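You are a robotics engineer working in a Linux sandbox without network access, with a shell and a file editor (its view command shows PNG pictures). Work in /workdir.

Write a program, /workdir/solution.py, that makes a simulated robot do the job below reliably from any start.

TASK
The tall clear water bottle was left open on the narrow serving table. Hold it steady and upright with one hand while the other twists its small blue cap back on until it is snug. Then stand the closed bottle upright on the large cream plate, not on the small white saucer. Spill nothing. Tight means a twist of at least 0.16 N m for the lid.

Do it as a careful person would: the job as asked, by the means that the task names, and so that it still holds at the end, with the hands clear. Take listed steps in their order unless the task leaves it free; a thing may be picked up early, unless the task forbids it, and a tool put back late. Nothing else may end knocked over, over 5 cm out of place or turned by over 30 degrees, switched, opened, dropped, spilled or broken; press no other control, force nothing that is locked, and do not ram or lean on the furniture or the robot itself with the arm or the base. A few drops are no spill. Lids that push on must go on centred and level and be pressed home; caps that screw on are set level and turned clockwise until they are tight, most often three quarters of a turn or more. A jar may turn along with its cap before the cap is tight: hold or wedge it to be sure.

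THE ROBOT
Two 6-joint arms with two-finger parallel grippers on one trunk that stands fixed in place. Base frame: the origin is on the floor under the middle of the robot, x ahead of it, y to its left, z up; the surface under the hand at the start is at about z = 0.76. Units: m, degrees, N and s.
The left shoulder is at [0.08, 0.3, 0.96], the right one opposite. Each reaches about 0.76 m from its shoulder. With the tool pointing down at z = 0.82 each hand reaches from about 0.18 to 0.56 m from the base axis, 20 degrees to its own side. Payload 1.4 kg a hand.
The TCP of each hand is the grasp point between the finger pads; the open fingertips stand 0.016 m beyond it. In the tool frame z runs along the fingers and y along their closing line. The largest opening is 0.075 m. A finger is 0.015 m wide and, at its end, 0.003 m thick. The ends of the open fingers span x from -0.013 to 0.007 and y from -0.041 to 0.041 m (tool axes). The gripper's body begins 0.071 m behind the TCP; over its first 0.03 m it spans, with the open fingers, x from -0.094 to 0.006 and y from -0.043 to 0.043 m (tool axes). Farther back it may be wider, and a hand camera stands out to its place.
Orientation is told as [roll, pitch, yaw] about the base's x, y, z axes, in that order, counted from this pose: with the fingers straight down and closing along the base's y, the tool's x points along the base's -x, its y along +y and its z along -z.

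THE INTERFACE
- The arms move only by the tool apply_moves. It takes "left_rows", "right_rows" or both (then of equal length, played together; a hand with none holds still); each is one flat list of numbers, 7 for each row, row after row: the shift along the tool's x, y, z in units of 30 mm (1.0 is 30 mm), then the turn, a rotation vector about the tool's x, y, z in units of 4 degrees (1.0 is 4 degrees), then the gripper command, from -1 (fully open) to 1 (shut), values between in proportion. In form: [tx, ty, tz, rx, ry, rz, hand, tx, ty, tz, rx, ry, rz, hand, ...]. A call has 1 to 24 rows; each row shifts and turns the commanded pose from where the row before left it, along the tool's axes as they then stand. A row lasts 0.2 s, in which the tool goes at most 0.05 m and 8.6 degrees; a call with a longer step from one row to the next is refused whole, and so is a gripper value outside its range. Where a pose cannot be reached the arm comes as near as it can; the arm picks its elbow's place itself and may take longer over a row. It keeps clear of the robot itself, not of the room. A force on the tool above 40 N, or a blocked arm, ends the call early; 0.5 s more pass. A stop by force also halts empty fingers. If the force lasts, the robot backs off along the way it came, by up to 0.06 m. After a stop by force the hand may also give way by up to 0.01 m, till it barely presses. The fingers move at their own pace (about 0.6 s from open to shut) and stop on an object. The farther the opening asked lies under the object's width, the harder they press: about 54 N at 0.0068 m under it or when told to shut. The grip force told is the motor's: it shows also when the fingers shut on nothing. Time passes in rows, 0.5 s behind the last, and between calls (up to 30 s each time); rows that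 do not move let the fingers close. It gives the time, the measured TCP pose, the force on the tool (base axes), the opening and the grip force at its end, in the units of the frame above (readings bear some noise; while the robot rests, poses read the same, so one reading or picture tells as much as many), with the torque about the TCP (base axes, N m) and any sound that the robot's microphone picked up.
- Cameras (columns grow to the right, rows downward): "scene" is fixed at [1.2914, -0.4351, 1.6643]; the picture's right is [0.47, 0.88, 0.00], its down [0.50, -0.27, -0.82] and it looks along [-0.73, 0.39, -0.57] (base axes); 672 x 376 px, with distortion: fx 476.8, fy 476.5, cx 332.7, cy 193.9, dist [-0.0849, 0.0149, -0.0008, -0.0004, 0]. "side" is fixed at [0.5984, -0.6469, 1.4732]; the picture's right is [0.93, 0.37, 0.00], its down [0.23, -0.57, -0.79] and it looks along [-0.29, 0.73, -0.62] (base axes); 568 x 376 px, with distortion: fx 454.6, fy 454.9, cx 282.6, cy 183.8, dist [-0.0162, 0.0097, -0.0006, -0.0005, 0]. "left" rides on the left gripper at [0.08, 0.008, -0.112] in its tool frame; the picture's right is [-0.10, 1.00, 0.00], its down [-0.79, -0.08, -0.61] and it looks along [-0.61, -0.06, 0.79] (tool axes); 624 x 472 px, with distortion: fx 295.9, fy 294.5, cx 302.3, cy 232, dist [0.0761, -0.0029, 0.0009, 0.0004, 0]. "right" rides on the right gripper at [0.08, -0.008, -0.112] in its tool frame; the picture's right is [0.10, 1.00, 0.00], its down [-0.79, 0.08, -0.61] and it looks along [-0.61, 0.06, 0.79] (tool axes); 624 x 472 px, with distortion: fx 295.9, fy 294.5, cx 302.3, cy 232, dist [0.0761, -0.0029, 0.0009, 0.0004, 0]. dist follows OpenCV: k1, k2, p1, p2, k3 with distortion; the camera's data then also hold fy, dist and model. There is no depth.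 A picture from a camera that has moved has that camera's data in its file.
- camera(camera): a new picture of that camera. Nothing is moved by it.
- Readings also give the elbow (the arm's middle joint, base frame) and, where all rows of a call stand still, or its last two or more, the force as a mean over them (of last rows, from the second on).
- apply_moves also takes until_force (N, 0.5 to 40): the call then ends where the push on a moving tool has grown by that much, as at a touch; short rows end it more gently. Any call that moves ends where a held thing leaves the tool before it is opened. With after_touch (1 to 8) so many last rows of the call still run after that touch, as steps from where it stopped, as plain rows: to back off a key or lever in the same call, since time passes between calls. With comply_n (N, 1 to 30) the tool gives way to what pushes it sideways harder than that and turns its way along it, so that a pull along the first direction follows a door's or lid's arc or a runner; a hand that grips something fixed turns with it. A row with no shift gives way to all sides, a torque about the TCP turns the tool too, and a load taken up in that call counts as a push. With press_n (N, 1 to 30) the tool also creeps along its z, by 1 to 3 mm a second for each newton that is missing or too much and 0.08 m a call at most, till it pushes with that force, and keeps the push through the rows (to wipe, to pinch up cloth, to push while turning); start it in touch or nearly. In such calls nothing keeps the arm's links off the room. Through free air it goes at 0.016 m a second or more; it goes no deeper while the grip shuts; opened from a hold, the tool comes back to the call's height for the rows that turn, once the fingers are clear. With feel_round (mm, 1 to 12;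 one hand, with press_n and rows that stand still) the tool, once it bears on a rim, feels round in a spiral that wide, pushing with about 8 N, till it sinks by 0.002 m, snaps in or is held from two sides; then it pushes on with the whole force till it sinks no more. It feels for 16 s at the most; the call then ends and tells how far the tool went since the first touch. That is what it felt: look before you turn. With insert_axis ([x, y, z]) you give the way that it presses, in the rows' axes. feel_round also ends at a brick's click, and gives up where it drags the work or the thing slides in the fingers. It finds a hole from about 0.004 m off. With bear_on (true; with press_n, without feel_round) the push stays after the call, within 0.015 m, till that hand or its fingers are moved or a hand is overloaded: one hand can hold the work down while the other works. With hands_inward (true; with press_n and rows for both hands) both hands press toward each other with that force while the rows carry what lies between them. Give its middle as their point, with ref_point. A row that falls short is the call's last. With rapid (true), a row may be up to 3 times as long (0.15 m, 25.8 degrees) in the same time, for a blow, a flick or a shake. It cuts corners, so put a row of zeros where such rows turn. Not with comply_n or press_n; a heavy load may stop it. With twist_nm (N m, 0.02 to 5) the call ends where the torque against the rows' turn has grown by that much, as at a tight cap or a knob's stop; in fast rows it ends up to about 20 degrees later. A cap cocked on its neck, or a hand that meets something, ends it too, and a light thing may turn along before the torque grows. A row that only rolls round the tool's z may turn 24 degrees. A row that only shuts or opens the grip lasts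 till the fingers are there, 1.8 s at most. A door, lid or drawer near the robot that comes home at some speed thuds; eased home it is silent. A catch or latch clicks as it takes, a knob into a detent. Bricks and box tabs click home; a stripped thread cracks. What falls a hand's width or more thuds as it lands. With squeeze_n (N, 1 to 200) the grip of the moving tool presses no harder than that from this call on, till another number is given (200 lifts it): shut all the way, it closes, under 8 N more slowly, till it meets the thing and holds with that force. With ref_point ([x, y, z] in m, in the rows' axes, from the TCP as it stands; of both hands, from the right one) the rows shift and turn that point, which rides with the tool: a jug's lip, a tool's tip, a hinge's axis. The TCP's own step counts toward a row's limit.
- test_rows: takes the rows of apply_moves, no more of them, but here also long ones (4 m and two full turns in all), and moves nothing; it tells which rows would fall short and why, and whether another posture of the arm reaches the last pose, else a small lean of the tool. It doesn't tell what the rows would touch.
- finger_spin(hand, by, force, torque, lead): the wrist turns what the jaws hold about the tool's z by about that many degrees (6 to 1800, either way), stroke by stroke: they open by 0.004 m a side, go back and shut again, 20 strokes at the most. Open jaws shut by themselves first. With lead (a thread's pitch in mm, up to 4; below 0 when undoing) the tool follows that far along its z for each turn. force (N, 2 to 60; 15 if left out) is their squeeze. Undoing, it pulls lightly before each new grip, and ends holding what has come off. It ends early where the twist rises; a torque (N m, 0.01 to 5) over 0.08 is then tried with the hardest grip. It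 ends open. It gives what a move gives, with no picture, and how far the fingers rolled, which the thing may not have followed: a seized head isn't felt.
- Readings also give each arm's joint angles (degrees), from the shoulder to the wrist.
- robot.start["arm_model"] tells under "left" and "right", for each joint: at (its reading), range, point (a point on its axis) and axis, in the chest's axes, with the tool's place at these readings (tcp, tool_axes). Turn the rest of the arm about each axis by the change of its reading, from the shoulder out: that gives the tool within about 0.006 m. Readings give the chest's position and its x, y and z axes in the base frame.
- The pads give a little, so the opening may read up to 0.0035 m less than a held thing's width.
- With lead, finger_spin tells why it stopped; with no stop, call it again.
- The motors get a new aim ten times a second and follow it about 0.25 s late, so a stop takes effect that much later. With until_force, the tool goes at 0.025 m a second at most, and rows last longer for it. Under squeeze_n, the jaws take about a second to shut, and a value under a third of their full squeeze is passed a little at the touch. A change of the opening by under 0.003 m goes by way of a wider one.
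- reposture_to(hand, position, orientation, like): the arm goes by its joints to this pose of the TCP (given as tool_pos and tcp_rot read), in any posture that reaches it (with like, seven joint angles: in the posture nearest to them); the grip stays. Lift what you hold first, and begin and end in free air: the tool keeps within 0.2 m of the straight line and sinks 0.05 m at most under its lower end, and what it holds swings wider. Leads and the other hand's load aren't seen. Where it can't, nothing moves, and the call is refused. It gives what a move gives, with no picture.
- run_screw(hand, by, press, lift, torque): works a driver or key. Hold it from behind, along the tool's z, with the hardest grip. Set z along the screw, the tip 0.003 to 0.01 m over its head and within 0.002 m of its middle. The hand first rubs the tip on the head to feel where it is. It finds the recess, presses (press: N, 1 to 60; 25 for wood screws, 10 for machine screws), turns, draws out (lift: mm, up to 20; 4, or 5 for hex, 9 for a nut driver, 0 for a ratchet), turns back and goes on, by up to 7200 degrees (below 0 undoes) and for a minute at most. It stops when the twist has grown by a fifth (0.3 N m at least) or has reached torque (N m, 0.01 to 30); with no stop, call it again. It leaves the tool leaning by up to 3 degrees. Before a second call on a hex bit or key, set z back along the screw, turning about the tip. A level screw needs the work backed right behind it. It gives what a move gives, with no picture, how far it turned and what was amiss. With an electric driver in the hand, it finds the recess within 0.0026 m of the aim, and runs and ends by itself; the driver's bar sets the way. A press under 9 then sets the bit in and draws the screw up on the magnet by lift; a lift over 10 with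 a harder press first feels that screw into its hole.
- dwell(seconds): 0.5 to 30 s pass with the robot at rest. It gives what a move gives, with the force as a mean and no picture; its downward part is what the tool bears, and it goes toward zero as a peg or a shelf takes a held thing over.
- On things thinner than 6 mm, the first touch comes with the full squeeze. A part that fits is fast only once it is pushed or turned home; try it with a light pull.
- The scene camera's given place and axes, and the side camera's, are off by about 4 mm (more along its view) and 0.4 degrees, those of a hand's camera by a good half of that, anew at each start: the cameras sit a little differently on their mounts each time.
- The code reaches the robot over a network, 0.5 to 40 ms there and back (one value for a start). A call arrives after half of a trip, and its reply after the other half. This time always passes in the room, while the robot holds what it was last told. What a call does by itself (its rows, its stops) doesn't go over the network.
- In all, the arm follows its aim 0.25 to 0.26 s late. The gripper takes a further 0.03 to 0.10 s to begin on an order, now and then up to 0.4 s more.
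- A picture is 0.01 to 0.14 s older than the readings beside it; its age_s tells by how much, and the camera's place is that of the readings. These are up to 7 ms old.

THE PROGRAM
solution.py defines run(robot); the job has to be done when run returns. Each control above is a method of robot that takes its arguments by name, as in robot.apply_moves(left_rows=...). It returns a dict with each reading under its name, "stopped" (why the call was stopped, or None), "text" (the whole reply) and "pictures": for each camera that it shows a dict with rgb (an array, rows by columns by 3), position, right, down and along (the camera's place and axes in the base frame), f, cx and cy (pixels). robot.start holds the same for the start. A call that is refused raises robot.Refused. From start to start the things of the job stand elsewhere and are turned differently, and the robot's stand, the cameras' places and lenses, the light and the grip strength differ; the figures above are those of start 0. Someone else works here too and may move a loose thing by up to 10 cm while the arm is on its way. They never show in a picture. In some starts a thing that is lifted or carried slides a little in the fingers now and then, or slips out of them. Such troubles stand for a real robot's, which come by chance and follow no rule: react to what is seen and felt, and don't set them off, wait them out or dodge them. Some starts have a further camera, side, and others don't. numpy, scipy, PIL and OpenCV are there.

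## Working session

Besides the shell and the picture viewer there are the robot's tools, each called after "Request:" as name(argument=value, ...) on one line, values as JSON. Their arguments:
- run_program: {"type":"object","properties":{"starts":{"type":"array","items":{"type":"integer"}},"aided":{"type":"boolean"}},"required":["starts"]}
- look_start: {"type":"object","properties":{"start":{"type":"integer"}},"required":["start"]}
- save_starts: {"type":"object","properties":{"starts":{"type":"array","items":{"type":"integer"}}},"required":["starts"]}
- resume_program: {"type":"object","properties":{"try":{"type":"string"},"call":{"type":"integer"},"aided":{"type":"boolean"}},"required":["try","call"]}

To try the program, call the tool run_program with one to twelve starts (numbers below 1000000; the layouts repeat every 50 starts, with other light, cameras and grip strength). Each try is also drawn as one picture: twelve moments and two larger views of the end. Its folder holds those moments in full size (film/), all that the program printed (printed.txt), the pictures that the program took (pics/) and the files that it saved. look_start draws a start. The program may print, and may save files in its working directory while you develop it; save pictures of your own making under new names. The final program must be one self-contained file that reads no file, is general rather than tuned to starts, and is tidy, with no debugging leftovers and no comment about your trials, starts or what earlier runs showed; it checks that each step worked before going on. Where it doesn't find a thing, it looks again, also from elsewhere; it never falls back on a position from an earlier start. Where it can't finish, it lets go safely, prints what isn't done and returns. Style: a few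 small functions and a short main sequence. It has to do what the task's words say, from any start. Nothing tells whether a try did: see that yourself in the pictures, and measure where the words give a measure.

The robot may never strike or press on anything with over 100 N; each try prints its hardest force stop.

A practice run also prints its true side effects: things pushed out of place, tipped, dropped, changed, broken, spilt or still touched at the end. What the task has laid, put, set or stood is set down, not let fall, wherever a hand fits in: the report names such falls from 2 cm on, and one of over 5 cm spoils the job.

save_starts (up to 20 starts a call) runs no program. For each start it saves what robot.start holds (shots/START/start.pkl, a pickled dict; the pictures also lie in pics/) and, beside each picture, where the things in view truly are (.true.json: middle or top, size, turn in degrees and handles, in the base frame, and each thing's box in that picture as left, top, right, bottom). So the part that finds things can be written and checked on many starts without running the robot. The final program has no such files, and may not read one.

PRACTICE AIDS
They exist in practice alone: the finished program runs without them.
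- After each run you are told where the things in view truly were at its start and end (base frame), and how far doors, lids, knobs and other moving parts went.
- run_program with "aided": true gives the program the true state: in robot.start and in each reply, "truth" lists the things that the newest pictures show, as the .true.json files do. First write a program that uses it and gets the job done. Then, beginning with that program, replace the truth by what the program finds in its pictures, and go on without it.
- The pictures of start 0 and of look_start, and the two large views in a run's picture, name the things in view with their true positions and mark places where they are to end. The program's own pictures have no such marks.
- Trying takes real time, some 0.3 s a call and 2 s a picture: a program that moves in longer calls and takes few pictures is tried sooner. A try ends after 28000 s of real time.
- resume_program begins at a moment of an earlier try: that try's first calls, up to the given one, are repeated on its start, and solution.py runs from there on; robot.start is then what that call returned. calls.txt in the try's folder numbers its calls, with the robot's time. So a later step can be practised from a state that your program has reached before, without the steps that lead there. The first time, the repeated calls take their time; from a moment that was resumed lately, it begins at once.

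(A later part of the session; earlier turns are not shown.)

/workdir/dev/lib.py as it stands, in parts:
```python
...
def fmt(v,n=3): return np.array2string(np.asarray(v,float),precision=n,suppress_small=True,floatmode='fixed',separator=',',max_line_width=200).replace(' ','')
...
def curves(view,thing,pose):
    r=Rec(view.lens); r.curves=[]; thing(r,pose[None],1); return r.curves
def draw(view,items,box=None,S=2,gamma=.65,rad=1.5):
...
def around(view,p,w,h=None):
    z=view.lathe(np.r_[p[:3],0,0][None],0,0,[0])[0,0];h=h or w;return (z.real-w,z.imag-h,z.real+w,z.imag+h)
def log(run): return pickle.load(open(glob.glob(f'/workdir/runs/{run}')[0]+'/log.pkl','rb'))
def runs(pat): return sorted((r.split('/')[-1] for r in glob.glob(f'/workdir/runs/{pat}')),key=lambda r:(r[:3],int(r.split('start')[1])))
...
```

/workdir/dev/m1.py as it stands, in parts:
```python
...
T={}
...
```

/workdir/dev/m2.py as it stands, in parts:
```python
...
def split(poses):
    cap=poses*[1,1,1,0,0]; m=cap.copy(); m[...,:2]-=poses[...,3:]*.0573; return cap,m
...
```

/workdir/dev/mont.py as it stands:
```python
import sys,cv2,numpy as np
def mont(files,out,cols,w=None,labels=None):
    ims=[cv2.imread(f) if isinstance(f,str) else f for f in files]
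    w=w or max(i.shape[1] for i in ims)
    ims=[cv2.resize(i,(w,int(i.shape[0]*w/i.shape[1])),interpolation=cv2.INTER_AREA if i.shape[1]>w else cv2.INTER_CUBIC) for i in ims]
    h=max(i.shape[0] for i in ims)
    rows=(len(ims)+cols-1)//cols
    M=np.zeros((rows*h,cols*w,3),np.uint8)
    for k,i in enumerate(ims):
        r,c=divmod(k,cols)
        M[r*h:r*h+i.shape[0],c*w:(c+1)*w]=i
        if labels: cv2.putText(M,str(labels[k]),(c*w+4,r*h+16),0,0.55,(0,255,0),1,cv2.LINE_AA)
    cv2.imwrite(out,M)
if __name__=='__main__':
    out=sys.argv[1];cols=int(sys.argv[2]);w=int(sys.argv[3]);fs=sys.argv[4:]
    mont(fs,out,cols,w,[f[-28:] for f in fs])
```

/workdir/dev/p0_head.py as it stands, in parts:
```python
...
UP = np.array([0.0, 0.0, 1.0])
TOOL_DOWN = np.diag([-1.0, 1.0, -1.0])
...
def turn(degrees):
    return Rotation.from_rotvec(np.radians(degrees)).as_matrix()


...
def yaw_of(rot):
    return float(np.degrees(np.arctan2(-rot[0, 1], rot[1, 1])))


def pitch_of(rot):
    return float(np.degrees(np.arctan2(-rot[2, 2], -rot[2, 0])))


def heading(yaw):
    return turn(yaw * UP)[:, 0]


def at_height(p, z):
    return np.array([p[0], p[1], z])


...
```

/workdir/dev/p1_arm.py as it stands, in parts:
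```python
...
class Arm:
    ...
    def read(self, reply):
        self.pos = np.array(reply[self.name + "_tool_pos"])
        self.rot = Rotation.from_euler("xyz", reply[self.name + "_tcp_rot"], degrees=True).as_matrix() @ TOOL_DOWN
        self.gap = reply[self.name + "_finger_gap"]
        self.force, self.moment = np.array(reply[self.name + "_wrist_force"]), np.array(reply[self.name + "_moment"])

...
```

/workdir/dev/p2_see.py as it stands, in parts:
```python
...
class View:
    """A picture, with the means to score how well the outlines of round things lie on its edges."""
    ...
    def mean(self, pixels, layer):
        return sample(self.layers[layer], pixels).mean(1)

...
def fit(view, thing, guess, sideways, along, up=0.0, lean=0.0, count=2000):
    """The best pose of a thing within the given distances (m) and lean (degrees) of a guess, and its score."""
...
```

```bash
cd /workdir/dev; cat > t54.py <<'E'
from lib import *
import sys
run=sys.argv[1]; ps=[int(x) for x in sys.argv[2:]]
L=log(run); ims=[]
for p in ps:
    w,c,r=L[p]; v=View(r['pictures'][c]); 
    from scipy.spatial.transform import Rotation
    rep=r['reply']; pos=np.array(rep['right_tool_pos']); rot=Rotation.from_euler('xyz',rep['right_tcp_rot'],degrees=True).as_matrix()@TOOL_DOWN
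    cap=pos+rot@np.array([-.002,0,.01])-.008*UP
    pose,score=fit(v,cap_on_rim,np.r_[cap,0,0],.006,.006,.007,9,count=1500)
    print(p,w,score,np.degrees(pose[3:]),v.lens['rgb'].mean((0,1)))
    box=around(v,cap,90,80)
    ims.append(np.vstack([draw(v,[],box,S=3,gamma=1),draw(v,[(curves(v,cap_on_rim,pose),(0,0,255))],box,S=3,gamma=.6)]))
cv2.imwrite('o.png',np.hstack(ims))
E
timeout 200 python t54.py 056_start63 30 34 38
```

```text
30 seat_cap 0.3889860510826111 [2.03241533 1.58227476] [53.45492788 49.33618196 47.45443557]
34 seat_cap 0.38476675748825073 [1.69873732 0.49408556] [54.11965246 50.09700606 48.36021023]
38 seat_cap 0.36909711360931396 [-0.56581023 -1.43959632] [47.08844999 43.51012128 42.02733187]
```

View /workdir/dev/o.png

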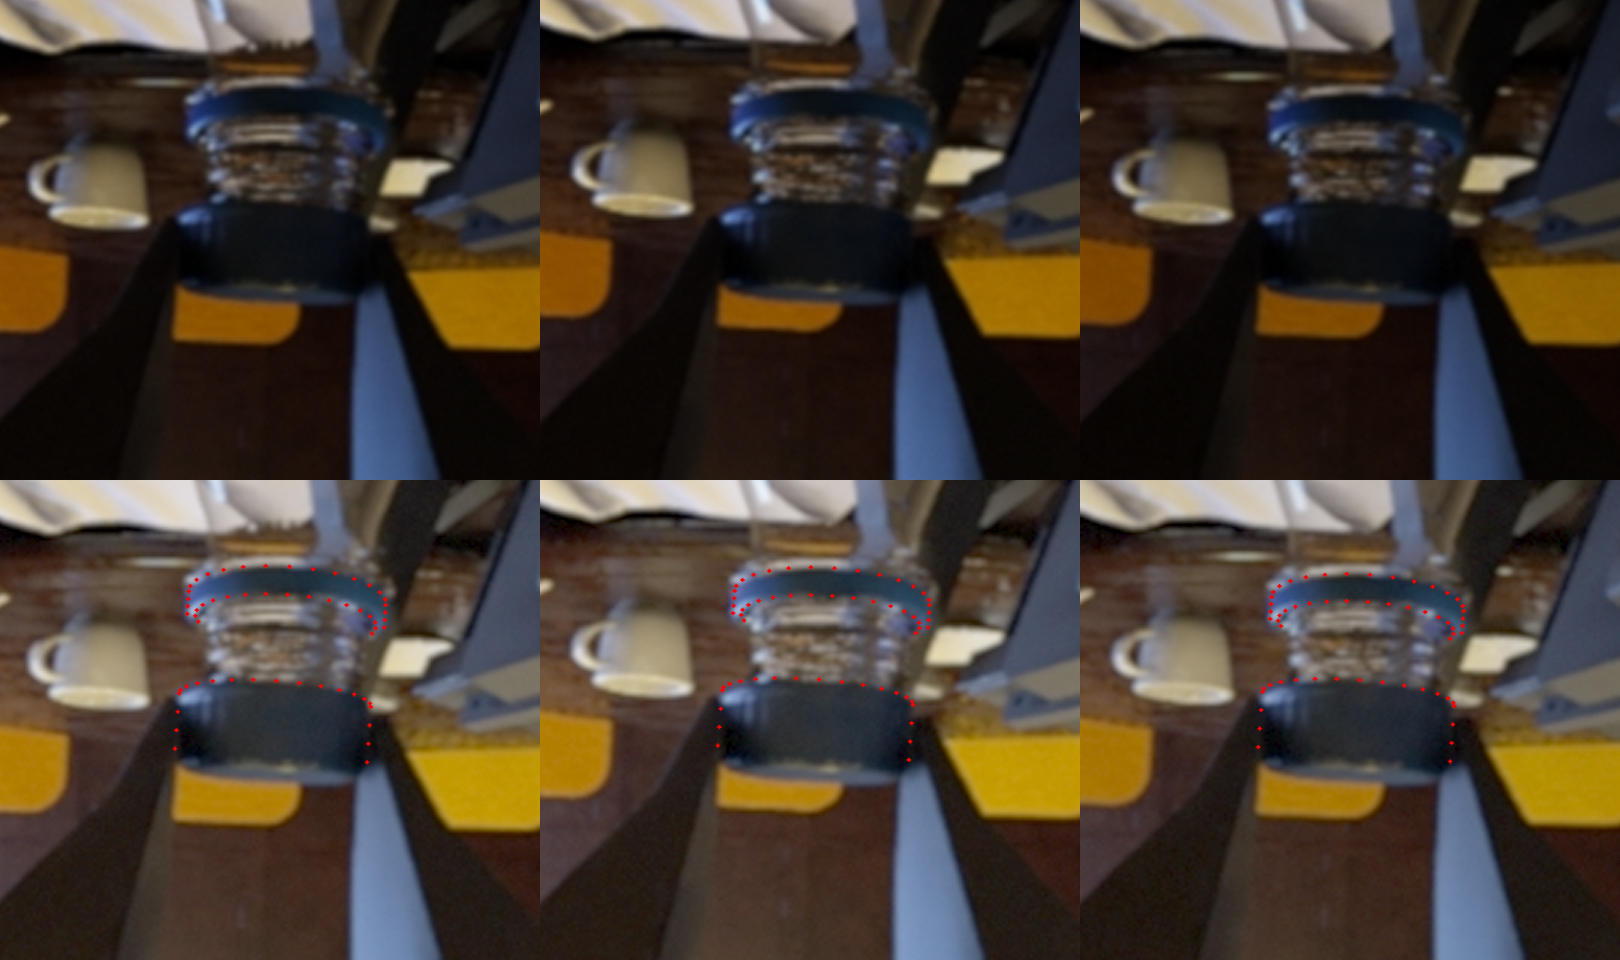

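```bash
cd /workdir/dev; ls /workdir/runs | cut -c1-3 | uniq -c | tr '\n' ' '; echo; du -sh /workdir/runs; df -h /workdir | tail -1; for r in /workdir/runs/0[3-5]*; do [ -f $r/notes.txt ] && awk -v r=$(basename $r) '$3=="rest"{n++;s+=$4;if(m==""||$4<m)m=$4} $3=="in"{a++;b+=$5} $3=="neck_open"{c++;d+=$4} $3=="neck_capped"{e++;f+=$4;if(g==""||$4<g)g=$4} END{if(n&&e)printf "%s rest n=%d mean %.2f min %.2f | hand %.2f | open %.2f | capped %.2f min %.2f\n",r,n,s/n,m,b/a,d/c,f/e,g}' $r/notes.txt; done | sort -k5 -n | head -30
```

```text
      1 004       1 005       1 006       1 007       6 008      12 009       8 010       4 011       1 012       1 013       1 014       1 015       1 016       1 017       1 018       1 019       1 020       1 021       1 022       6 023       1 024       1 025       1 026       1 027       1 028       1 029       1 030       6 031       1 032       1 033       1 034       1 035       1 036       1 037       1 038       6 039       1 040       6 041       8 042       1 043       1 044       1 045       8 046      12 047       1 048       1 049      12 050       1 051       1 052       1 053      12 054       4 055       6 056 
9.1G	/workdir/runs
/dev/vda        252G   11G   71G  14% /
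050_start324 rest n=1 mean 0.41 min 0.41 | hand 0.50 | open 0.55 | capped 0.62 min 0.47
056_start13 rest n=6 mean 0.42 min 0.30 | hand 0.57 | open 0.61 | capped 0.56 min 0.49
047_start274 rest n=7 mean 0.44 min 0.40 | hand 0.54 | open 0.50 | capped 0.61 min 0.52
056_start46 rest n=1 mean 0.44 min 0.44 | hand 0.47 | open 0.59 | capped 0.59 min 0.46
039_start174 rest n=2 mean 0.45 min 0.44 | hand 0.53 | open 0.60 | capped 0.60 min 0.22
042_start224 rest n=2 mean 0.45 min 0.45 | hand 0.56 | open 0.58 | capped 0.63 min 0.38
055_start24 rest n=3 mean 0.45 min 0.42 | hand 0.53 | open 0.61 | capped 0.63 min 0.54
056_start24 rest n=2 mean 0.45 min 0.44 | hand 0.54 | open 0.60 | capped 0.63 min 0.53
055_start46 rest n=1 mean 0.46 min 0.46 | hand 0.47 | open 0.58 | capped 0.59 min 0.47
042_start203 rest n=4 mean 0.47 min 0.45 | hand 0.43 | open 0.58 | capped 0.67 min 0.50
046_start224 rest n=2 mean 0.47 min 0.47 | hand 0.57 | open 0.59 | capped 0.61 min 0.13
056_start96 rest n=15 mean 0.47 min 0.43 | hand 0.61 | open 0.54 | capped 0.65 min 0.41
050_start313 rest n=2 mean 0.48 min 0.48 | hand 0.49 | open 0.66 | capped 0.58 min 0.53
055_start13 rest n=3 mean 0.48 min 0.47 | hand 0.58 | open 0.62 | capped 0.56 min 0.49
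042_start213 rest n=6 mean 0.49 min 0.43 | hand 0.56 | open 0.66 | capped 0.56 min 0.51
056_start7 rest n=1 mean 0.49 min 0.49 | hand 0.55 | open 0.62 | capped 0.71 min 0.57
050_start296 rest n=1 mean 0.50 min 0.50 | hand 0.59 | open 0.68 | capped 0.55 min 0.50
055_start7 rest n=1 mean 0.51 min 0.51 | hand 0.54 | open 0.62 | capped 0.71 min 0.54
041_start163 rest n=2 mean 0.52 min 0.50 | hand 0.55 | open 0.67 | capped 0.57 min 0.53
050_start253 rest n=3 mean 0.53 min 0.51 | hand 0.47 | open 0.63 | capped 0.70 min 0.54
054_start269 rest n=3 mean 0.53 min 0.49 | hand 0.55 | open 0.63 | capped 0.70 min 0.57
046_start196 rest n=4 mean 0.54 min 0.52 | hand 0.58 | open 0.70 | capped 0.68 min 0.56
046_start206 rest n=1 mean 0.54 min 0.54 | hand 0.57 | open 0.66 | capped 0.75 min 0.61
046_start201 rest n=1 mean 0.55 min 0.55 | hand 0.60 | open 0.70 | capped 0.72 min 0.58
031_start153 rest n=3 mean 0.56 min 0.52 | hand 0.48 | open 0.68 | capped 0.73 min 0.63
039_start151 rest n=1 mean 0.56 min 0.56 | hand 0.57 | open 0.69 | capped 0.70 min 0.59
039_start153 rest n=4 mean 0.57 min 0.53 | hand 0.49 | open 0.68 | capped 0.70 min 0.58
041_start153 rest n=3 mean 0.57 min 0.57 | hand 0.50 | open 0.70 | capped 0.73 min 0.59
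041_start194 rest n=4 mean 0.57 min 0.50 | hand 0.57 | open 0.68 | capped 0.75 min 0.63
054_start255 rest n=3 mean 0.57 min 0.54 | hand 0.54 | open 0.67 | capped 0.70 min 0.58
```

```bash
cd /workdir/dev; cat > t55.py <<'E'
from lib import *
D=[]
for run in runs('0[3-5]*'):
    if int(run[:3])<39: continue
    try: L=log(run)
    except Exception as e: continue
    k={}
    for p,(w,c,r) in enumerate(L):
        if w in('seat_cap','hover','regrip','tighten_cap') and c=='right' and 'lid' in r['T']:
            cz=r['T']['lid']['centre'][2]
            kind=w if w!='seat_cap' else ('air' if cz>.9835 else 'rim' if cz>.977 else 'seated')
            k[kind]=k.get(kind,0)+1
            if k[kind]>{'hover':3,'rim':3,'regrip':4}.get(kind,2): continue
            rep=r['reply']
            D.append(dict(run=run,p=p,kind=kind,pic=r['pictures'][c],pos=np.array(rep['right_tool_pos']),rot=Rotation.from_euler('xyz',rep['right_tcp_rot'],degrees=True).as_matrix()@TOOL_DOWN,T=r['T'],gap=rep['right_finger_gap']))
import collections; print(collections.Counter(d['kind'] for d in D))
pickle.dump(D,open('neck.pkl','wb'))
print(D[0]['T'])
E
timeout 550 python t55.py
```

```text
Counter({'regrip': 276, 'hover': 213, 'rim': 148, 'seated': 76, 'tighten_cap': 7, 'air': 4})
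{'water bottle': {'name': 'water bottle', 'centre': [0.414, -0.201, 0.867], 'size': [0.064, 0.064, 0.213], 'yaw': 7.0, 'tilt': 1, 'foot_top_z': [0.76, 0.974]}, 'side plate': {'name': 'side plate', 'centre': [0.414, 0.141, 0.77], 'size': [0.2, 0.197, 0.02], 'yaw': 5.0, 'tilt': 0, 'foot_top_z': [0.76, 0.78]}, 'lid': {'name': 'lid', 'centre': [0.412, -0.199, 1.021], 'size': [0.032, 0.032, 0.013], 'yaw': -67.0, 'tilt': 1, 'foot_top_z': [1.014, 1.028]}, 'cloth napkin': {'name': 'cloth napkin', 'centre': [0.823, -0.251, 0.768], 'corners': [[0.91, -0.104, 0.775], [0.733, -0.028, 0.761], [0.746, -0.41, 0.782], [0.847, -0.434, 0.768]], 'top_z': 0.794}}
```

```bash
cd /workdir/dev; cat > t56.py <<'E'
from lib import *
import sys
D=pickle.load(open('neck.pkl','rb'))
def layer(rgb,name):
    rgb=rgb.astype(np.float32); d=rgb[...,2]-rgb[...,0]
    if name[0]=='A': return d/float(name[1:])
    if name[0]=='S': s=np.sqrt(rgb+5); return (s[...,2]-s[...,0])/float(name[1:])
    if name[0]=='L': s=np.log(rgb+15); return (s[...,2]-s[...,0])/float(name[1:])
    if name[0]=='N': return d/(cv2.GaussianBlur(rgb.mean(2),(0,0),12)+10)/float(name[1:])
    if name[0]=='M': return (d-float(name[1:])*rgb.mean(2))/50
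out={}
for name in sys.argv[1:]:
    R=[]
    for d in D:
        if d['kind'] not in('rim','air','seated'): continue
        v=View(d['pic']); v.layers['tint']=np.float32(layer(d['pic']['rgb'],name))
        rot=d['rot']; tip=np.array([0.007,0,0.016]); P=np.array([-.002,0,.01])
        cap=at_height(d['pos']+rot@P,d['pos'][2]+(rot@tip)[2]-.001)
        pose,score=fit(v,cap_on_rim,np.r_[cap,0,0],.005,.007,.007,9,count=1200)
        axes=turn(yaw_of(rot)*UP)[:,:2]
        true=(np.array(d['T']['lid']['centre'])-d['T']['water bottle']['centre'])@axes*1e3
        R.append((d['run'],d['p'],d['kind'],score,*(np.degrees(pose[3:])@axes[:2]-true),pitch_of(rot),d['T']['water bottle']['tilt']))
    pickle.dump(R,open(f'neck_{name}.pkl','wb'))
    rim=np.array([r[3:] for r in R if r[2]=='rim']); oth=np.array([r[3] for r in R if r[2]=='seated']); air=[round(r[3],2) for r in R if r[2]=='air']
    e=rim[rim[:,4]<1.5,1:3]
    print(name,'rim score pct',fmt(np.percentile(rim[:,0],[0,5,25,50]),2),'seated',fmt(np.percentile(oth,[50,90,100]),2),'air',air,'err med',fmt(np.median(e,0),2),'mad',fmt(np.mean(abs(e-np.median(e,0)),0),2),'max',fmt(abs(e).max(0),1),flush=True)
E
(timeout 570 python t56.py A100 A50 A25 L1 > a.txt &  timeout 570 python t56.py S6 S3 N1 N0.5 > b.txt; wait); cat a.txt b.txt
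```

```text
A100 rim score pct [0.37,0.44,0.49,0.60] seated [0.53,0.63,0.68] air [0.34, 0.34, 0.26, 0.25] err med [-0.64,0.16] mad [1.43,0.63] max [11.1,3.3]
A50 rim score pct [0.54,0.60,0.66,0.77] seated [0.68,0.78,0.83] air [0.46, 0.45, 0.39, 0.36] err med [-0.51,0.07] mad [1.34,0.64] max [10.8,3.2]
A25 rim score pct [0.61,0.72,0.78,0.87] seated [0.76,0.86,0.90] air [0.53, 0.49, 0.48, 0.45] err med [-0.32,0.01] mad [1.22,0.66] max [7.7,2.6]
L1 rim score pct [0.49,0.56,0.64,0.72] seated [0.64,0.72,0.75] air [0.42, 0.43, 0.34, 0.33] err med [-0.33,-0.02] mad [1.31,0.64] max [6.2,2.6]
S6 rim score pct [0.43,0.48,0.54,0.63] seated [0.55,0.65,0.69] air [0.37, 0.32, 0.28, 0.28] err med [-0.58,0.09] mad [1.42,0.62] max [11.0,3.2]
S3 rim score pct [0.56,0.64,0.72,0.80] seated [0.70,0.81,0.84] air [0.42, 0.42, 0.41, 0.4] err med [-0.30,0.05] mad [1.23,0.61] max [7.0,2.7]
N1 rim score pct [0.48,0.55,0.63,0.70] seated [0.64,0.74,0.78] air [0.38, 0.38, 0.36, 0.34] err med [-0.52,0.15] mad [1.24,0.60] max [11.0,2.7]
N0.5 rim score pct [0.58,0.70,0.76,0.84] seated [0.75,0.84,0.88] air [0.47, 0.47, 0.46, 0.44] err med [-0.24,0.04] mad [1.18,0.64] max [7.3,2.7]
```

```bash
cd /workdir/dev; cat > t57.py <<'E'
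from lib import *
import sys
exec(open('t56.py').read().split("out={}")[0].split("import sys")[1])
name=sys.argv[1]; R=[]
tip=np.array([0.007,0,0.016]); P=np.array([-.002,0,.01])
for i,d in enumerate(D):
    if d['kind'] not in('hover','regrip') or i%2: continue
    v=View(d['pic']); v.layers['tint']=np.float32(layer(d['pic']['rgb'],name)); rot=d['rot']
    b=np.array(d['T']['water bottle']['centre']); c=np.array(d['T']['lid']['centre'])
    cap=at_height(d['pos']+rot@P,d['pos'][2]+(rot@tip)[2]-.004)
    if d['kind']=='hover':
        p1,s1=fit(v,cap_held,np.r_[cap,0,0],.004,.006,.007)
        true=at_height(b,.973)-(c-.0065*UP)
        g=p1[:3]+true
        p2,s2=fit(v,neck_open,np.r_[g,0,0],.012,.012,.008,count=1800)
        side=heading(yaw_of(rot)+90)*(.045 if i%4 else -.045)
        _,s3=fit(v,neck_open,np.r_[g+side,0,0],.012,.012,.008,count=1000)
        e=turn(-yaw_of(rot)*UP)@(p2[:3]-g)*1e3
        R.append(('hover',d['run'],d['p'],s1,s2,s3,*e,*(rot.T@(p1[:3]-d['pos'])*1e3)))
    else:
        g=cap+.009*UP
        p2,s2=fit(v,neck_capped,np.r_[g,0,0],.018,.018,.018,count=2400)
        side=heading(yaw_of(rot)+90)*(.055 if i%4 else -.055)
        _,s3=fit(v,neck_capped,np.r_[g+side,0,0],.014,.014,.014,count=1000)
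        R.append(('regrip',d['run'],d['p'],0,s2,s3,*(rot.T@(p2[:3]-d['pos'])*1e3),0,0,0))
pickle.dump(R,open(f'neck2_{name}.pkl','wb'))
for k in('hover','regrip'):
    A=np.array([r[3:] for r in R if r[0]==k])
    print(name,k,len(A),'held',fmt(np.percentile(A[:,0],[0,5,50]),2),'neck',fmt(np.percentile(A[:,1],[0,2,5,50]),2),'wrong',fmt(np.percentile(A[:,2],[50,95,100]),2),'err',fmt(np.median(A[:,3:6],0),2),fmt(np.mean(abs(A[:,3:6]-np.median(A[:,3:6],0)),0),2))
E
(timeout 570 python t57.py A100 > a.txt &  timeout 570 python t57.py S3 > b.txt; wait); cat a.txt b.txt
python - <<'E'
import pickle,numpy as np
a,b=(pickle.load(open(f'/workdir/dev/neck2_{n}.pkl','rb')) for n in('A100','S3'))
for k in('hover','regrip'):
    d=np.array([np.subtract(y[6:],x[6:]) for x,y in zip(a,b) if x[0]==k]); print(k,np.median(d,0).round(2),np.percentile(abs(d),95,axis=0).round(2),abs(d).max(0).round(1))
for x,y in zip(a,b):
    if np.abs(np.subtract(y[6:],x[6:])).max()>3: print(x[:3],np.round(x[3:],2),np.round(y[3:],2))
E
```

```text
A100 hover 110 held [0.41,0.48,0.58] neck [0.47,0.54,0.55,0.68] wrong [0.12,0.19,0.21] err [-2.13,-0.40,2.34] [2.80,1.03,2.37]
A100 regrip 138 held [0.00,0.00,0.00] neck [0.46,0.54,0.56,0.73] wrong [0.19,0.29,0.34] err [-0.11,0.25,14.09] [3.30,1.85,3.25]
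S3 hover 110 held [0.66,0.74,0.83] neck [0.71,0.74,0.76,0.83] wrong [0.17,0.24,0.31] err [-1.34,-0.26,1.25] [2.83,1.01,2.18]
S3 regrip 138 held [0.00,0.00,0.00] neck [0.72,0.78,0.80,0.89] wrong [0.30,0.40,0.46] err [0.19,0.12,13.40] [3.21,1.86,3.26]
hover [ 0.75  0.13 -0.75  0.17 -0.07 -0.29] [3.45 0.52 3.76 2.13 0.34 3.96] [6.5 0.9 8.8 4.5 0.9 9.5]
regrip [ 0.19 -0.06 -0.39  0.    0.    0.  ] [1.71 0.31 2.61 0.   0.   0.  ] [11.8  1.3  4.7  0.   0.   0. ]
('regrip', '039_start151', 25) [ 0.    0.71  0.14 -5.14  1.28  9.07  0.    0.    0.  ] [ 0.    0.88  0.25 -3.38  1.06  5.45  0.    0.    0.  ]
('hover', '039_start153', 26) [ 0.49  0.66  0.12 -8.86  1.42  6.5  -5.32 -1.22 26.52] [ 0.75  0.81  0.2  -5.46  1.35  2.47 -2.97 -1.17 21.87]
('regrip', '039_start153', 35) [ 0.    0.74  0.17 -2.55 -1.02 17.27  0.    0.    0.  ] [ 0.    0.87  0.27 -3.8  -1.09 21.68  0.    0.    0.  ]
('hover', '041_start194', 38) [ 0.58  0.7   0.05 -4.78  0.35  7.07 -1.8  -2.74 26.67] [ 0.85  0.84  0.15  0.07  0.42  0.74  1.79 -2.78 19.1 ]
('hover', '041_start194', 40) [ 0.55  0.66  0.13 -7.15  0.3  10.25 -2.44 -2.44 28.86] [ 0.84  0.83  0.17 -0.66  0.61  1.42  2.03 -2.71 19.39]
('hover', '042_start200', 18) [ 0.66  0.71  0.13 -2.47 -1.03  4.78 -0.06  0.94 24.63] [ 0.89  0.85  0.22  0.09 -0.79  3.26  1.94  0.67 21.29]
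('hover', '042_start200', 20) [ 0.63  0.72  0.13 -4.26 -0.2   6.11  0.21  0.96 24.81] [ 0.87  0.87  0.14 -0.83  0.04  3.42  2.45  0.67 20.38]
('hover', '042_start213', 28) [ 0.53  0.62  0.14  0.76 -0.59 -1.09  6.17 -0.51 19.59] [ 0.74  0.82  0.2  -0.97 -0.27 -0.86  4.74 -0.54 22.65]
('regrip', '042_start217', 25) [ 0.    0.73  0.19  1.78 -1.1  11.13  0.    0.    0.  ] [ 0.    0.85  0.26 -5.76 -0.61  9.15  0.    0.    0.  ]
('hover', '042_start224', 22) [ 0.53  0.56  0.11  0.72 -0.44  0.42  8.97 -0.87 12.19] [ 0.74  0.76  0.17  4.    0.06 -1.18  8.8  -0.94 12.76]
('hover', '046_start205', 20) [ 0.65  0.65  0.1  -3.49 -2.52  7.54 -4.49 -1.52 27.24] [ 0.89  0.79  0.15 -0.85 -2.16  4.11 -2.78 -1.8  23.85]
('hover', '046_start224', 23) [ 0.55  0.54  0.21  1.53 -0.66 -1.19  9.53 -1.31 11.95] [ 0.73  0.76  0.22  5.49 -0.03 -2.98 10.07 -1.56 10.45]
('regrip', '047_start258', 24) [ 0.    0.77  0.22 -1.05  3.88 23.24  0.    0.    0.  ] [ 0.    0.87  0.28  0.65  3.88 19.29  0.    0.    0.  ]
('regrip', '047_start267', 25) [0.000e+00 7.300e-01 1.400e-01 8.400e-01 2.000e-02 2.039e+01 0.000e+00
 0.000e+00 0.000e+00] [ 0.    0.85  0.27 -8.15  0.43 20.09  0.    0.    0.  ]
('regrip', '047_start267', 27) [ 0.    0.73  0.13  2.47  0.28 13.37  0.    0.    0.  ] [ 0.    0.85  0.26 -6.84  0.58 13.71  0.    0.    0.  ]
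('regrip', '047_start268', 37) [ 0.    0.78  0.22 -8.46  0.74 15.64  0.    0.    0.  ] [ 0.000e+00  9.200e-01  2.600e-01 -9.200e-01 -1.000e-02  1.495e+01
  0.000e+00  0.000e+00  0.000e+00]
('regrip', '047_start271', 30) [ 0.    0.72  0.13 -7.51  4.36  8.93  0.    0.    0.  ] [0.   0.86 0.26 4.33 4.17 4.19 0.   0.   0.  ]
('hover', '047_start272', 19) [ 0.63  0.73  0.14 -5.45  0.52  4.66  2.23 -2.22 26.86] [ 0.86  0.87  0.24  0.16  0.82  2.5   5.35 -2.56 21.05]
('regrip', '050_start299', 48) [ 0.    0.72  0.25 10.61  0.38 21.05  0.    0.    0.  ] [ 0.    0.84  0.33  1.87  1.68 20.07  0.    0.    0.  ]
('hover', '054_start264', 23) [ 0.73  0.68  0.19 -0.58  0.53  5.51 -1.4   1.56 25.42] [ 0.92  0.82  0.24  2.21  0.97  0.75 -0.17  1.37 22.76]
('hover', '054_start264', 25) [ 0.69  0.66  0.08 -2.16 -0.4   5.66 -2.27  2.02 26.74] [ 0.91  0.8   0.12 -0.48  0.06  3.34 -0.74  1.72 23.35]
('hover', '054_start270', 25) [ 0.65  0.65  0.03 -6.49 -0.32  5.81 -2.69  1.55 26.84] [ 0.89  0.81  0.05 -2.6   0.2   1.55  0.22  1.1  20.76]
('hover', '054_start275', 31) [ 0.56  0.62  0.03 -1.5   0.66  2.3  -7.03  0.96 23.64] [ 0.84  0.79  0.04  0.97  0.81 -2.09 -7.09  0.97 23.45]
('hover', '056_start46', 23) [ 0.47  0.57  0.18 -2.6  -1.01  0.7   4.1  -0.8  20.69] [ 0.77  0.8   0.23  0.87 -0.63 -0.73  4.95 -1.14 18.66]
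```

```bash
cd /workdir/dev; cat > t58.py <<'E'
from lib import *
import sys
run=sys.argv[1]; a,b=int(sys.argv[2]),int(sys.argv[3])
C,S=pickle.load(open(f'/workdir/runs/{run}/calls.pkl','rb'))
aim=np.array(S['right_tool_pos']); R=Rotation.from_euler('xyz',S['right_tcp_rot'],degrees=True).as_matrix()@TOOL_DOWN
prev=None
for n,who,name,k,r in C:
    rows=np.array(k.get('right_rows',[])).reshape(-1,7)
    d=np.zeros(3)
    for row in rows:
        d=d+R@row[:3]*.03; R=R@turn(row[3:6]*4)
    if a<=n<=b:
        T={t['name']:t for t in r.get('truth') or []}
        print(n,who,len(rows),'cmd',fmt(d*1e3,1),'went',fmt((np.array(r['right_tool_pos'])-prev)*1e3,1),'pos',r['right_tool_pos'],'F',r['right_wrist_force'],'J',r['right_joint angles'],r['stopped'])
    prev=np.array(r['right_tool_pos'])
E
python t58.py 056_start13 105 160; python - <<'E'
import pickle
for r in pickle.load(open('/workdir/dev/neck_S3.pkl','rb')):
    if r[2]=='air': print(r)
E
```

```text
106 hover 4 cmd [22.9,-3.2,-21.5] went [19.9,-3.7,-13.7] pos [0.4204, 0.152, 1.0179] F [1.0, 0.2, -1.0] J [51.0, 37.2, 0.0, 57.4, 37.3, 88.3, -1.1] None
107 hover 1 cmd [2.8,-1.2,-2.7] went [4.5,-1.7,-3.3] pos [0.4249, 0.1503, 1.0146] F [-7.5, -7.5, -4.5] J [50.5, 37.7, 0.0, 57.0, 37.3, 88.0, -1.7] None
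109 hover 2 cmd [-3.3,-0.6,-12.6] went [-2.5,-0.4,-22.3] pos [0.4224, 0.1499, 0.9923] F [0.8, 0.9, 0.4] J [50.8, 37.5, 0.0, 61.9, 33.6, 88.2, -1.6] None
110 hover 1 cmd [0.9,-1.0,5.6] went [1.2,-1.0,5.7] pos [0.4236, 0.1489, 0.998] F [0.1, 1.5, -0.5] J [50.5, 36.7, 0.0, 62.4, 33.1, 88.1, -1.6] None
111 hover 1 cmd [-0.1,-0.2,1.0] went [-0.6,0.7,0.7] pos [0.423, 0.1496, 0.9987] F [7.7, 9.4, 3.4] J [50.7, 36.6, 0.0, 62.4, 33.0, 88.1, -1.8] None
113 land 12 cmd [-0.9,2.8,-7.3] went [-1.8,1.9,2.2] pos [0.4212, 0.1515, 1.0009] F [-2.5, -3.1, -0.2] J [51.0, 35.8, 0.0, 63.9, 31.4, 88.4, -1.4] None
114 land 2 cmd [-0.0,-0.0,-4.0] went [0.6,0.6,-3.4] pos [0.4218, 0.1521, 0.9975] F [-5.2, -4.9, -2.4] J [51.0, 35.8, 0.0, 64.8, 30.3, 88.4, -1.4] None
115 land 2 cmd [-0.0,-0.0,-4.0] went [0.4,0.4,-1.1] pos [0.4222, 0.1525, 0.9964] F [-1.2, -1.3, 0.8] J [51.0, 35.8, 0.0, 65.2, 29.8, 88.4, -1.4] None
117 back_off 4 cmd [-0.0,-0.0,30.0] went [-0.3,-1.1,24.8] pos [0.4219, 0.1514, 1.0212] F [-7.1, -8.3, -3.9] J [50.9, 36.5, 0.0, 58.1, 36.4, 88.3, -1.4] None
118 put_cap_on 1 cmd [-0.0,-0.0,9.4] went [1.1,-1.1,12.2] pos [0.423, 0.1503, 1.0334] F [-1.5, -2.2, -1.1] J [51.1, 37.8, 0.0, 52.9, 40.8, 90.0, 0.1] None
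119 put_cap_on 2 cmd [-22.8,4.7,-0.0] went [-21.2,5.4,-11.6] pos [0.4018, 0.1557, 1.0218] F [7.3, 9.7, 3.8] J [53.1, 36.2, 0.0, 57.3, 39.5, 90.0, 0.1] None
120 put_cap_on 1 cmd [-1.0,-0.5,6.6] went [-1.5,0.2,6.9] pos [0.4003, 0.1559, 1.0287] F [1.8, 1.7, -0.7] J [53.3, 35.5, 0.0, 57.3, 39.6, 90.3, 0.1] None
121 put_cap_on 1 cmd [0.2,-0.7,1.0] went [0.1,0.2,1.0] pos [0.4004, 0.1561, 1.0297] F [-1.0, -2.7, -1.1] J [53.3, 35.1, 0.0, 58.0, 38.8, 90.0, 0.0] None
123 hover 5 cmd [25.3,-2.2,-23.4] went [20.7,-4.3,-14.4] pos [0.4211, 0.1518, 1.0153] F [0.6, 0.9, 0.3] J [51.0, 37.8, 0.0, 56.6, 38.0, 88.3, -1.4] None
124 hover 1 cmd [3.2,-0.1,-0.9] went [2.9,-0.2,-0.7] pos [0.424, 0.1516, 1.0146] F [-1.9, -1.2, -0.6] J [50.7, 38.1, 0.0, 56.4, 37.7, 88.2, -1.5] None
126 hover 2 cmd [-4.5,-1.0,-12.7] went [-0.5,-0.3,-20.1] pos [0.4235, 0.1513, 0.9945] F [3.6, 5.1, 1.2] J [50.7, 37.8, 0.0, 61.0, 34.0, 88.1, -1.5] None
127 hover 1 cmd [0.1,-0.6,4.9] went [1.3,-0.2,1.4] pos [0.4248, 0.1511, 0.9959] F [-2.8, -2.4, -2.3] J [50.6, 37.7, 0.0, 61.1, 33.7, 88.1, -1.5] None
128 hover 1 cmd [-0.9,-0.4,3.8] went [-1.9,0.6,6.8] pos [0.4229, 0.1517, 1.0027] F [-2.1, -2.6, -1.9] J [50.8, 36.9, 0.0, 61.3, 33.6, 87.9, -1.7] None
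129 hover 1 cmd [0.6,-0.9,-1.7] went [1.0,-1.4,-0.2] pos [0.4239, 0.1503, 1.0025] F [5.2, 6.2, 2.0] J [50.7, 36.9, 0.0, 61.4, 33.6, 88.5, -1.8] None
131 land 12 cmd [-1.9,1.8,-11.2] went [-4.2,0.8,-3.3] pos [0.4197, 0.1511, 0.9992] F [0.7, 2.0, 0.4] J [51.1, 35.6, 0.0, 64.6, 31.1, 88.6, -1.3] None
132 land 2 cmd [-0.0,-0.0,-4.0] went [0.1,2.0,-2.4] pos [0.4198, 0.1531, 0.9968] F [-4.4, -6.0, -2.4] J [51.3, 35.6, 0.0, 65.3, 30.0, 88.6, -1.3] None
133 land 2 cmd [-0.0,-0.0,-4.0] went [0.8,-1.0,-0.1] pos [0.4206, 0.1521, 0.9967] F [1.0, 1.8, 2.3] J [51.1, 35.6, 0.0, 65.4, 29.9, 88.6, -1.3] None
135 back_off 4 cmd [-0.0,-0.0,30.0] went [-0.5,-1.6,24.7] pos [0.4201, 0.1505, 1.0214] F [1.0, 3.5, 2.1] J [51.1, 36.1, 0.0, 58.6, 36.4, 88.5, -1.3] None
136 put_cap_on 1 cmd [-0.0,-0.0,11.7] went [1.0,-0.6,13.1] pos [0.4211, 0.1499, 1.0345] F [-8.5, -10.2, -6.4] J [51.2, 37.5, 0.0, 53.1, 40.9, 89.8, -0.1] None
137 put_cap_on 2 cmd [-21.2,4.7,-0.0] went [-20.6,5.5,-11.9] pos [0.4005, 0.1554, 1.0226] F [-1.9, -4.1, -2.5] J [53.2, 35.8, 0.0, 57.8, 39.4, 90.1, 0.1] None
138 put_cap_on 1 cmd [0.0,-0.3,5.9] went [0.2,0.3,4.9] pos [0.4007, 0.1557, 1.0275] F [-1.9, -3.2, -3.0] J [53.2, 35.3, 0.0, 57.9, 38.9, 90.1, 0.2] None
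139 put_cap_on 1 cmd [-0.1,-0.5,2.0] went [-0.5,-0.2,1.8] pos [0.4002, 0.1555, 1.0293] F [3.3, 3.5, -0.6] J [53.3, 35.2, 0.0, 57.7, 39.2, 90.2, 0.1] None
141 hover 4 cmd [22.0,-4.5,-22.0] went [19.6,-5.6,-10.2] pos [0.4198, 0.1499, 1.0191] F [-6.8, -8.3, -3.7] J [51.0, 36.9, 0.0, 57.3, 37.9, 88.3, -1.3] None
142 hover 1 cmd [2.2,-0.1,-2.6] went [2.9,1.3,-0.9] pos [0.4227, 0.1512, 1.0182] F [-7.1, -9.8, -4.3] J [50.8, 37.2, 0.0, 57.3, 37.1, 88.2, -1.5] None
143 hover 1 cmd [-0.2,-1.1,-1.9] went [0.6,-0.1,-1.3] pos [0.4233, 0.1511, 1.0169] F [-1.0, -0.1, 0.9] J [50.7, 37.3, 0.0, 57.4, 37.1, 88.1, -1.6] None
144 hover 1 cmd [-0.6,-1.0,-0.8] went [-0.8,-0.4,-2.7] pos [0.4225, 0.1507, 1.0142] F [-5.3, -7.3, -2.7] J [50.8, 37.3, 0.0, 57.7, 37.0, 88.2, -1.5] None
146 hover 2 cmd [-0.7,2.1,-11.0] went [0.8,0.3,-14.6] pos [0.4233, 0.151, 0.9996] F [1.0, 0.7, -0.7] J [50.7, 37.2, 0.0, 61.3, 33.7, 88.1, -1.5] None
147 hover 1 cmd [-0.1,-1.0,0.0] went [-0.5,-0.3,-3.9] pos [0.4228, 0.1507, 0.9957] F [1.6, 2.2, 0.8] J [50.8, 37.1, 0.0, 62.2, 33.1, 88.1, -1.5] None
148 hover 1 cmd [0.3,-0.7,3.1] went [-0.3,-0.7,-0.6] pos [0.4225, 0.15, 0.9951] F [6.0, 6.5, 1.8] J [50.7, 37.0, 0.0, 62.4, 33.1, 88.1, -1.6] None
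149 hover 1 cmd [0.5,-0.2,3.6] went [-0.5,-0.3,1.3] pos [0.422, 0.1497, 0.9964] F [3.9, 6.0, 0.7] J [50.8, 36.9, 0.0, 62.2, 33.4, 88.2, -1.6] None
151 land 12 cmd [1.6,4.0,-4.2] went [1.6,3.2,8.5] pos [0.4236, 0.1529, 1.0049] F [2.5, 3.2, 2.4] J [50.8, 36.6, 0.0, 61.8, 32.7, 88.3, -1.5] None
152 land 2 cmd [-0.0,-0.0,-4.0] went [0.7,-0.5,-4.7] pos [0.4243, 0.1524, 1.0002] F [-7.1, -7.7, -3.8] J [50.8, 36.7, 0.0, 62.5, 32.0, 88.3, -1.6] None
153 land 2 cmd [-0.0,-0.0,-4.0] went [0.3,-0.1,-2.7] pos [0.4246, 0.1523, 0.9975] F [3.7, 4.0, 2.6] J [50.7, 36.6, 0.0, 63.4, 31.2, 88.2, -1.6] None
154 land 2 cmd [-0.0,-0.0,-4.0] went [-0.2,0.4,-5.0] pos [0.4244, 0.1527, 0.9925] F [0.8, 0.1, 0.2] J [50.8, 36.6, 0.0, 64.5, 30.2, 88.3, -1.5] None
155 land 2 cmd [-0.0,-0.0,-4.0] went [0.1,-0.5,-3.7] pos [0.4245, 0.1522, 0.9888] F [-4.2, -3.6, -0.3] J [50.8, 36.6, 0.0, 65.2, 29.6, 88.3, -1.5] None
156 land 2 cmd [-0.0,-0.0,-4.0] went [1.4,3.0,-2.0] pos [0.4259, 0.1552, 0.9868] F [-5.0, -5.3, -1.8] J [50.9, 36.6, 0.0, 66.3, 27.6, 88.4, -1.6] None
157 land 2 cmd [-0.0,-0.0,-4.0] went [1.0,0.1,-0.2] pos [0.4269, 0.1553, 0.9866] F [0.6, 1.2, 1.2] J [50.7, 36.5, 0.0, 66.6, 27.0, 88.2, -1.5] None
159 land 12 cmd [-3.3,-4.4,8.0] went [-6.4,-7.1,2.4] pos [0.4205, 0.1482, 0.989] F [3.0, 5.6, 0.8] J [50.8, 34.8, 0.0, 68.1, 28.1, 88.3, -1.5] None
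160 land 2 cmd [-0.0,-0.0,-4.0] went [0.6,0.6,-1.4] pos [0.4211, 0.1488, 0.9876] F [-0.9, 0.8, 0.1] J [50.8, 34.9, 0.0, 68.6, 27.4, 88.3, -1.5] None
('056_start13', 30, 'air', 0.4209037125110626, np.float64(-14.098521123059259), np.float64(4.508868368259668), 40.8, 0)
('056_start13', 34, 'air', 0.42488524317741394, np.float64(-11.570944799173633), np.float64(4.695992449743438), 40.89995681284754, 0)
('056_start63', 65, 'air', 0.410470187664032, np.float64(-3.5662911647333506), np.float64(-16.216777348445802), 40.799956834834354, 1)
('056_start63', 77, 'air', 0.39867258071899414, np.float64(-8.70488993791907), np.float64(-11.156336861308432), 40.799611512277174, 1)
```

```bash
cd /workdir/dev; grep -n "rest" ../runs/056_start63/notes.txt | cut -c1-200; python t58.py 056_start63 0 500 | grep land | awk '{print $1,$2,$3,$5,$7,$9,$10,$11,$17,$18,$20,$21}' | sed -n 1,200p | tail -48; ls ../runs/056_start13/pics | head -5; ls ../runs/056_start13/film
```

```text
36:[119 p30] rest 0.39 off [2.4,-0.7] true [4.8,-1.4] moved [-1.8,-2.8,0.2] B[410,146,867]t0 C[414,149,980]t1y-31
44:[144 p34] rest 0.38 off [1.5,-1.0] true [4.2,-0.6] moved [-1.3,-2.0,0.3] B[411,146,867]t0 C[414,149,980]t1y-31
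52:[168 p38] rest 0.37 off [-1.5,-0.4] true [1.4,-0.2] moved [-1.5,-1.9,0.3] B[411,146,866]t0 C[412,147,979]t1y-31
60:[188 p42] rest 0.39 off [1.3,-0.3] true [4.2,-0.6] moved [-1.8,-2.8,0.2] B[411,146,866]t0 C[414,149,980]t1y-31
68:[207 p46] rest 0.36 off [5.8,-1.1] true [7.0,-0.9] moved [-0.8,-1.4,1.0] B[411,146,867]t0 C[416,151,980]t1y-31
76:[233 p50] rest 0.29 off [-11.0,6.3] true [0.0,0.0] moved [-2.5,-3.3,-8.2] B[411,146,867]t0 C[411,146,973]t0y-31
84:[257 p54] rest 0.4 off [3.1,0.9] true [3.6,0.2] moved [-0.2,-0.3,-0.4] B[407,141,867]t0 C[409,144,981]t3y-31
99:[301 p61] rest 0.38 off [2.2,-1.0] true [4.6,-2.8] moved [-0.8,-1.8,-0.0] B[404,137,867]t1 C[409,139,980]t2y-30
107:[321 p65] rest 0.26 off [-2.4,-16.2] true [1.4,-0.2] moved [1.6,2.7,-0.9] B[405,138,867]t1 C[406,139,998]t2y-31
115:[346 p69] rest 0.39 off [-0.1,-0.5] true [2.0,-1.0] moved [-1.3,-2.9,-0.0] B[405,138,867]t1 C[407,139,980]t2y-30
123:[368 p73] rest 0.38 off [1.9,1.4] true [3.6,0.2] moved [-0.9,-1.4,0.1] B[405,139,867]t1 C[407,142,980]t3y-30
131:[386 p77] rest 0.25 off [-7.4,-9.6] true [1.6,1.2] moved [1.7,-0.5,-0.4] B[406,139,867]t1 C[406,141,994]t2y-30
139:[408 p81] rest 0.39 off [1.4,4.3] true [3.2,2.4] moved [-1.6,-2.4,0.1] B[406,140,867]t1 C[406,144,980]t2y-30
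147:[433 p85] rest 0.29 off [-10.7,6.5] true [0.6,-0.8] moved [-3.1,-4.9,-7.4] B[407,140,867]t1 C[408,140,973]t1y-30
155:[456 p89] rest 0.39 off [3.2,-0.1] true [5.4,-2.2] moved [-1.6,-2.6,0.2] B[406,139,867]t1 C[411,142,981]t3y-30
000_left.json
000_left.png
000_right.json
000_right.png
000_scene.json
00_0s.png
01_45s.png
02_113s.png
03_179s.png
04_280s.png
05_422s.png
06_502s.png
07_636s.png
08_724s.png
09_838s.png
10_974s.png
11_977s.pngTraceback (most recent call last):
  File "/workdir/dev/t58.py", line 14, in <module>
    print(n,who,len(rows),'cmd',fmt(d*1e3,1),'went',fmt((np.array(r['right_tool_pos'])-prev)*1e3,1),'pos',r['right_tool_pos'],'F',r['right_wrist_force'],'J',r['right_joint angles'],r['stopped'])
                                                         ~~~~~~~~~~~~~~~~~~~~~~~~~~~~~^~~~~
TypeError: unsupported operand type(s) for -: 'float' and 'NoneType'
```

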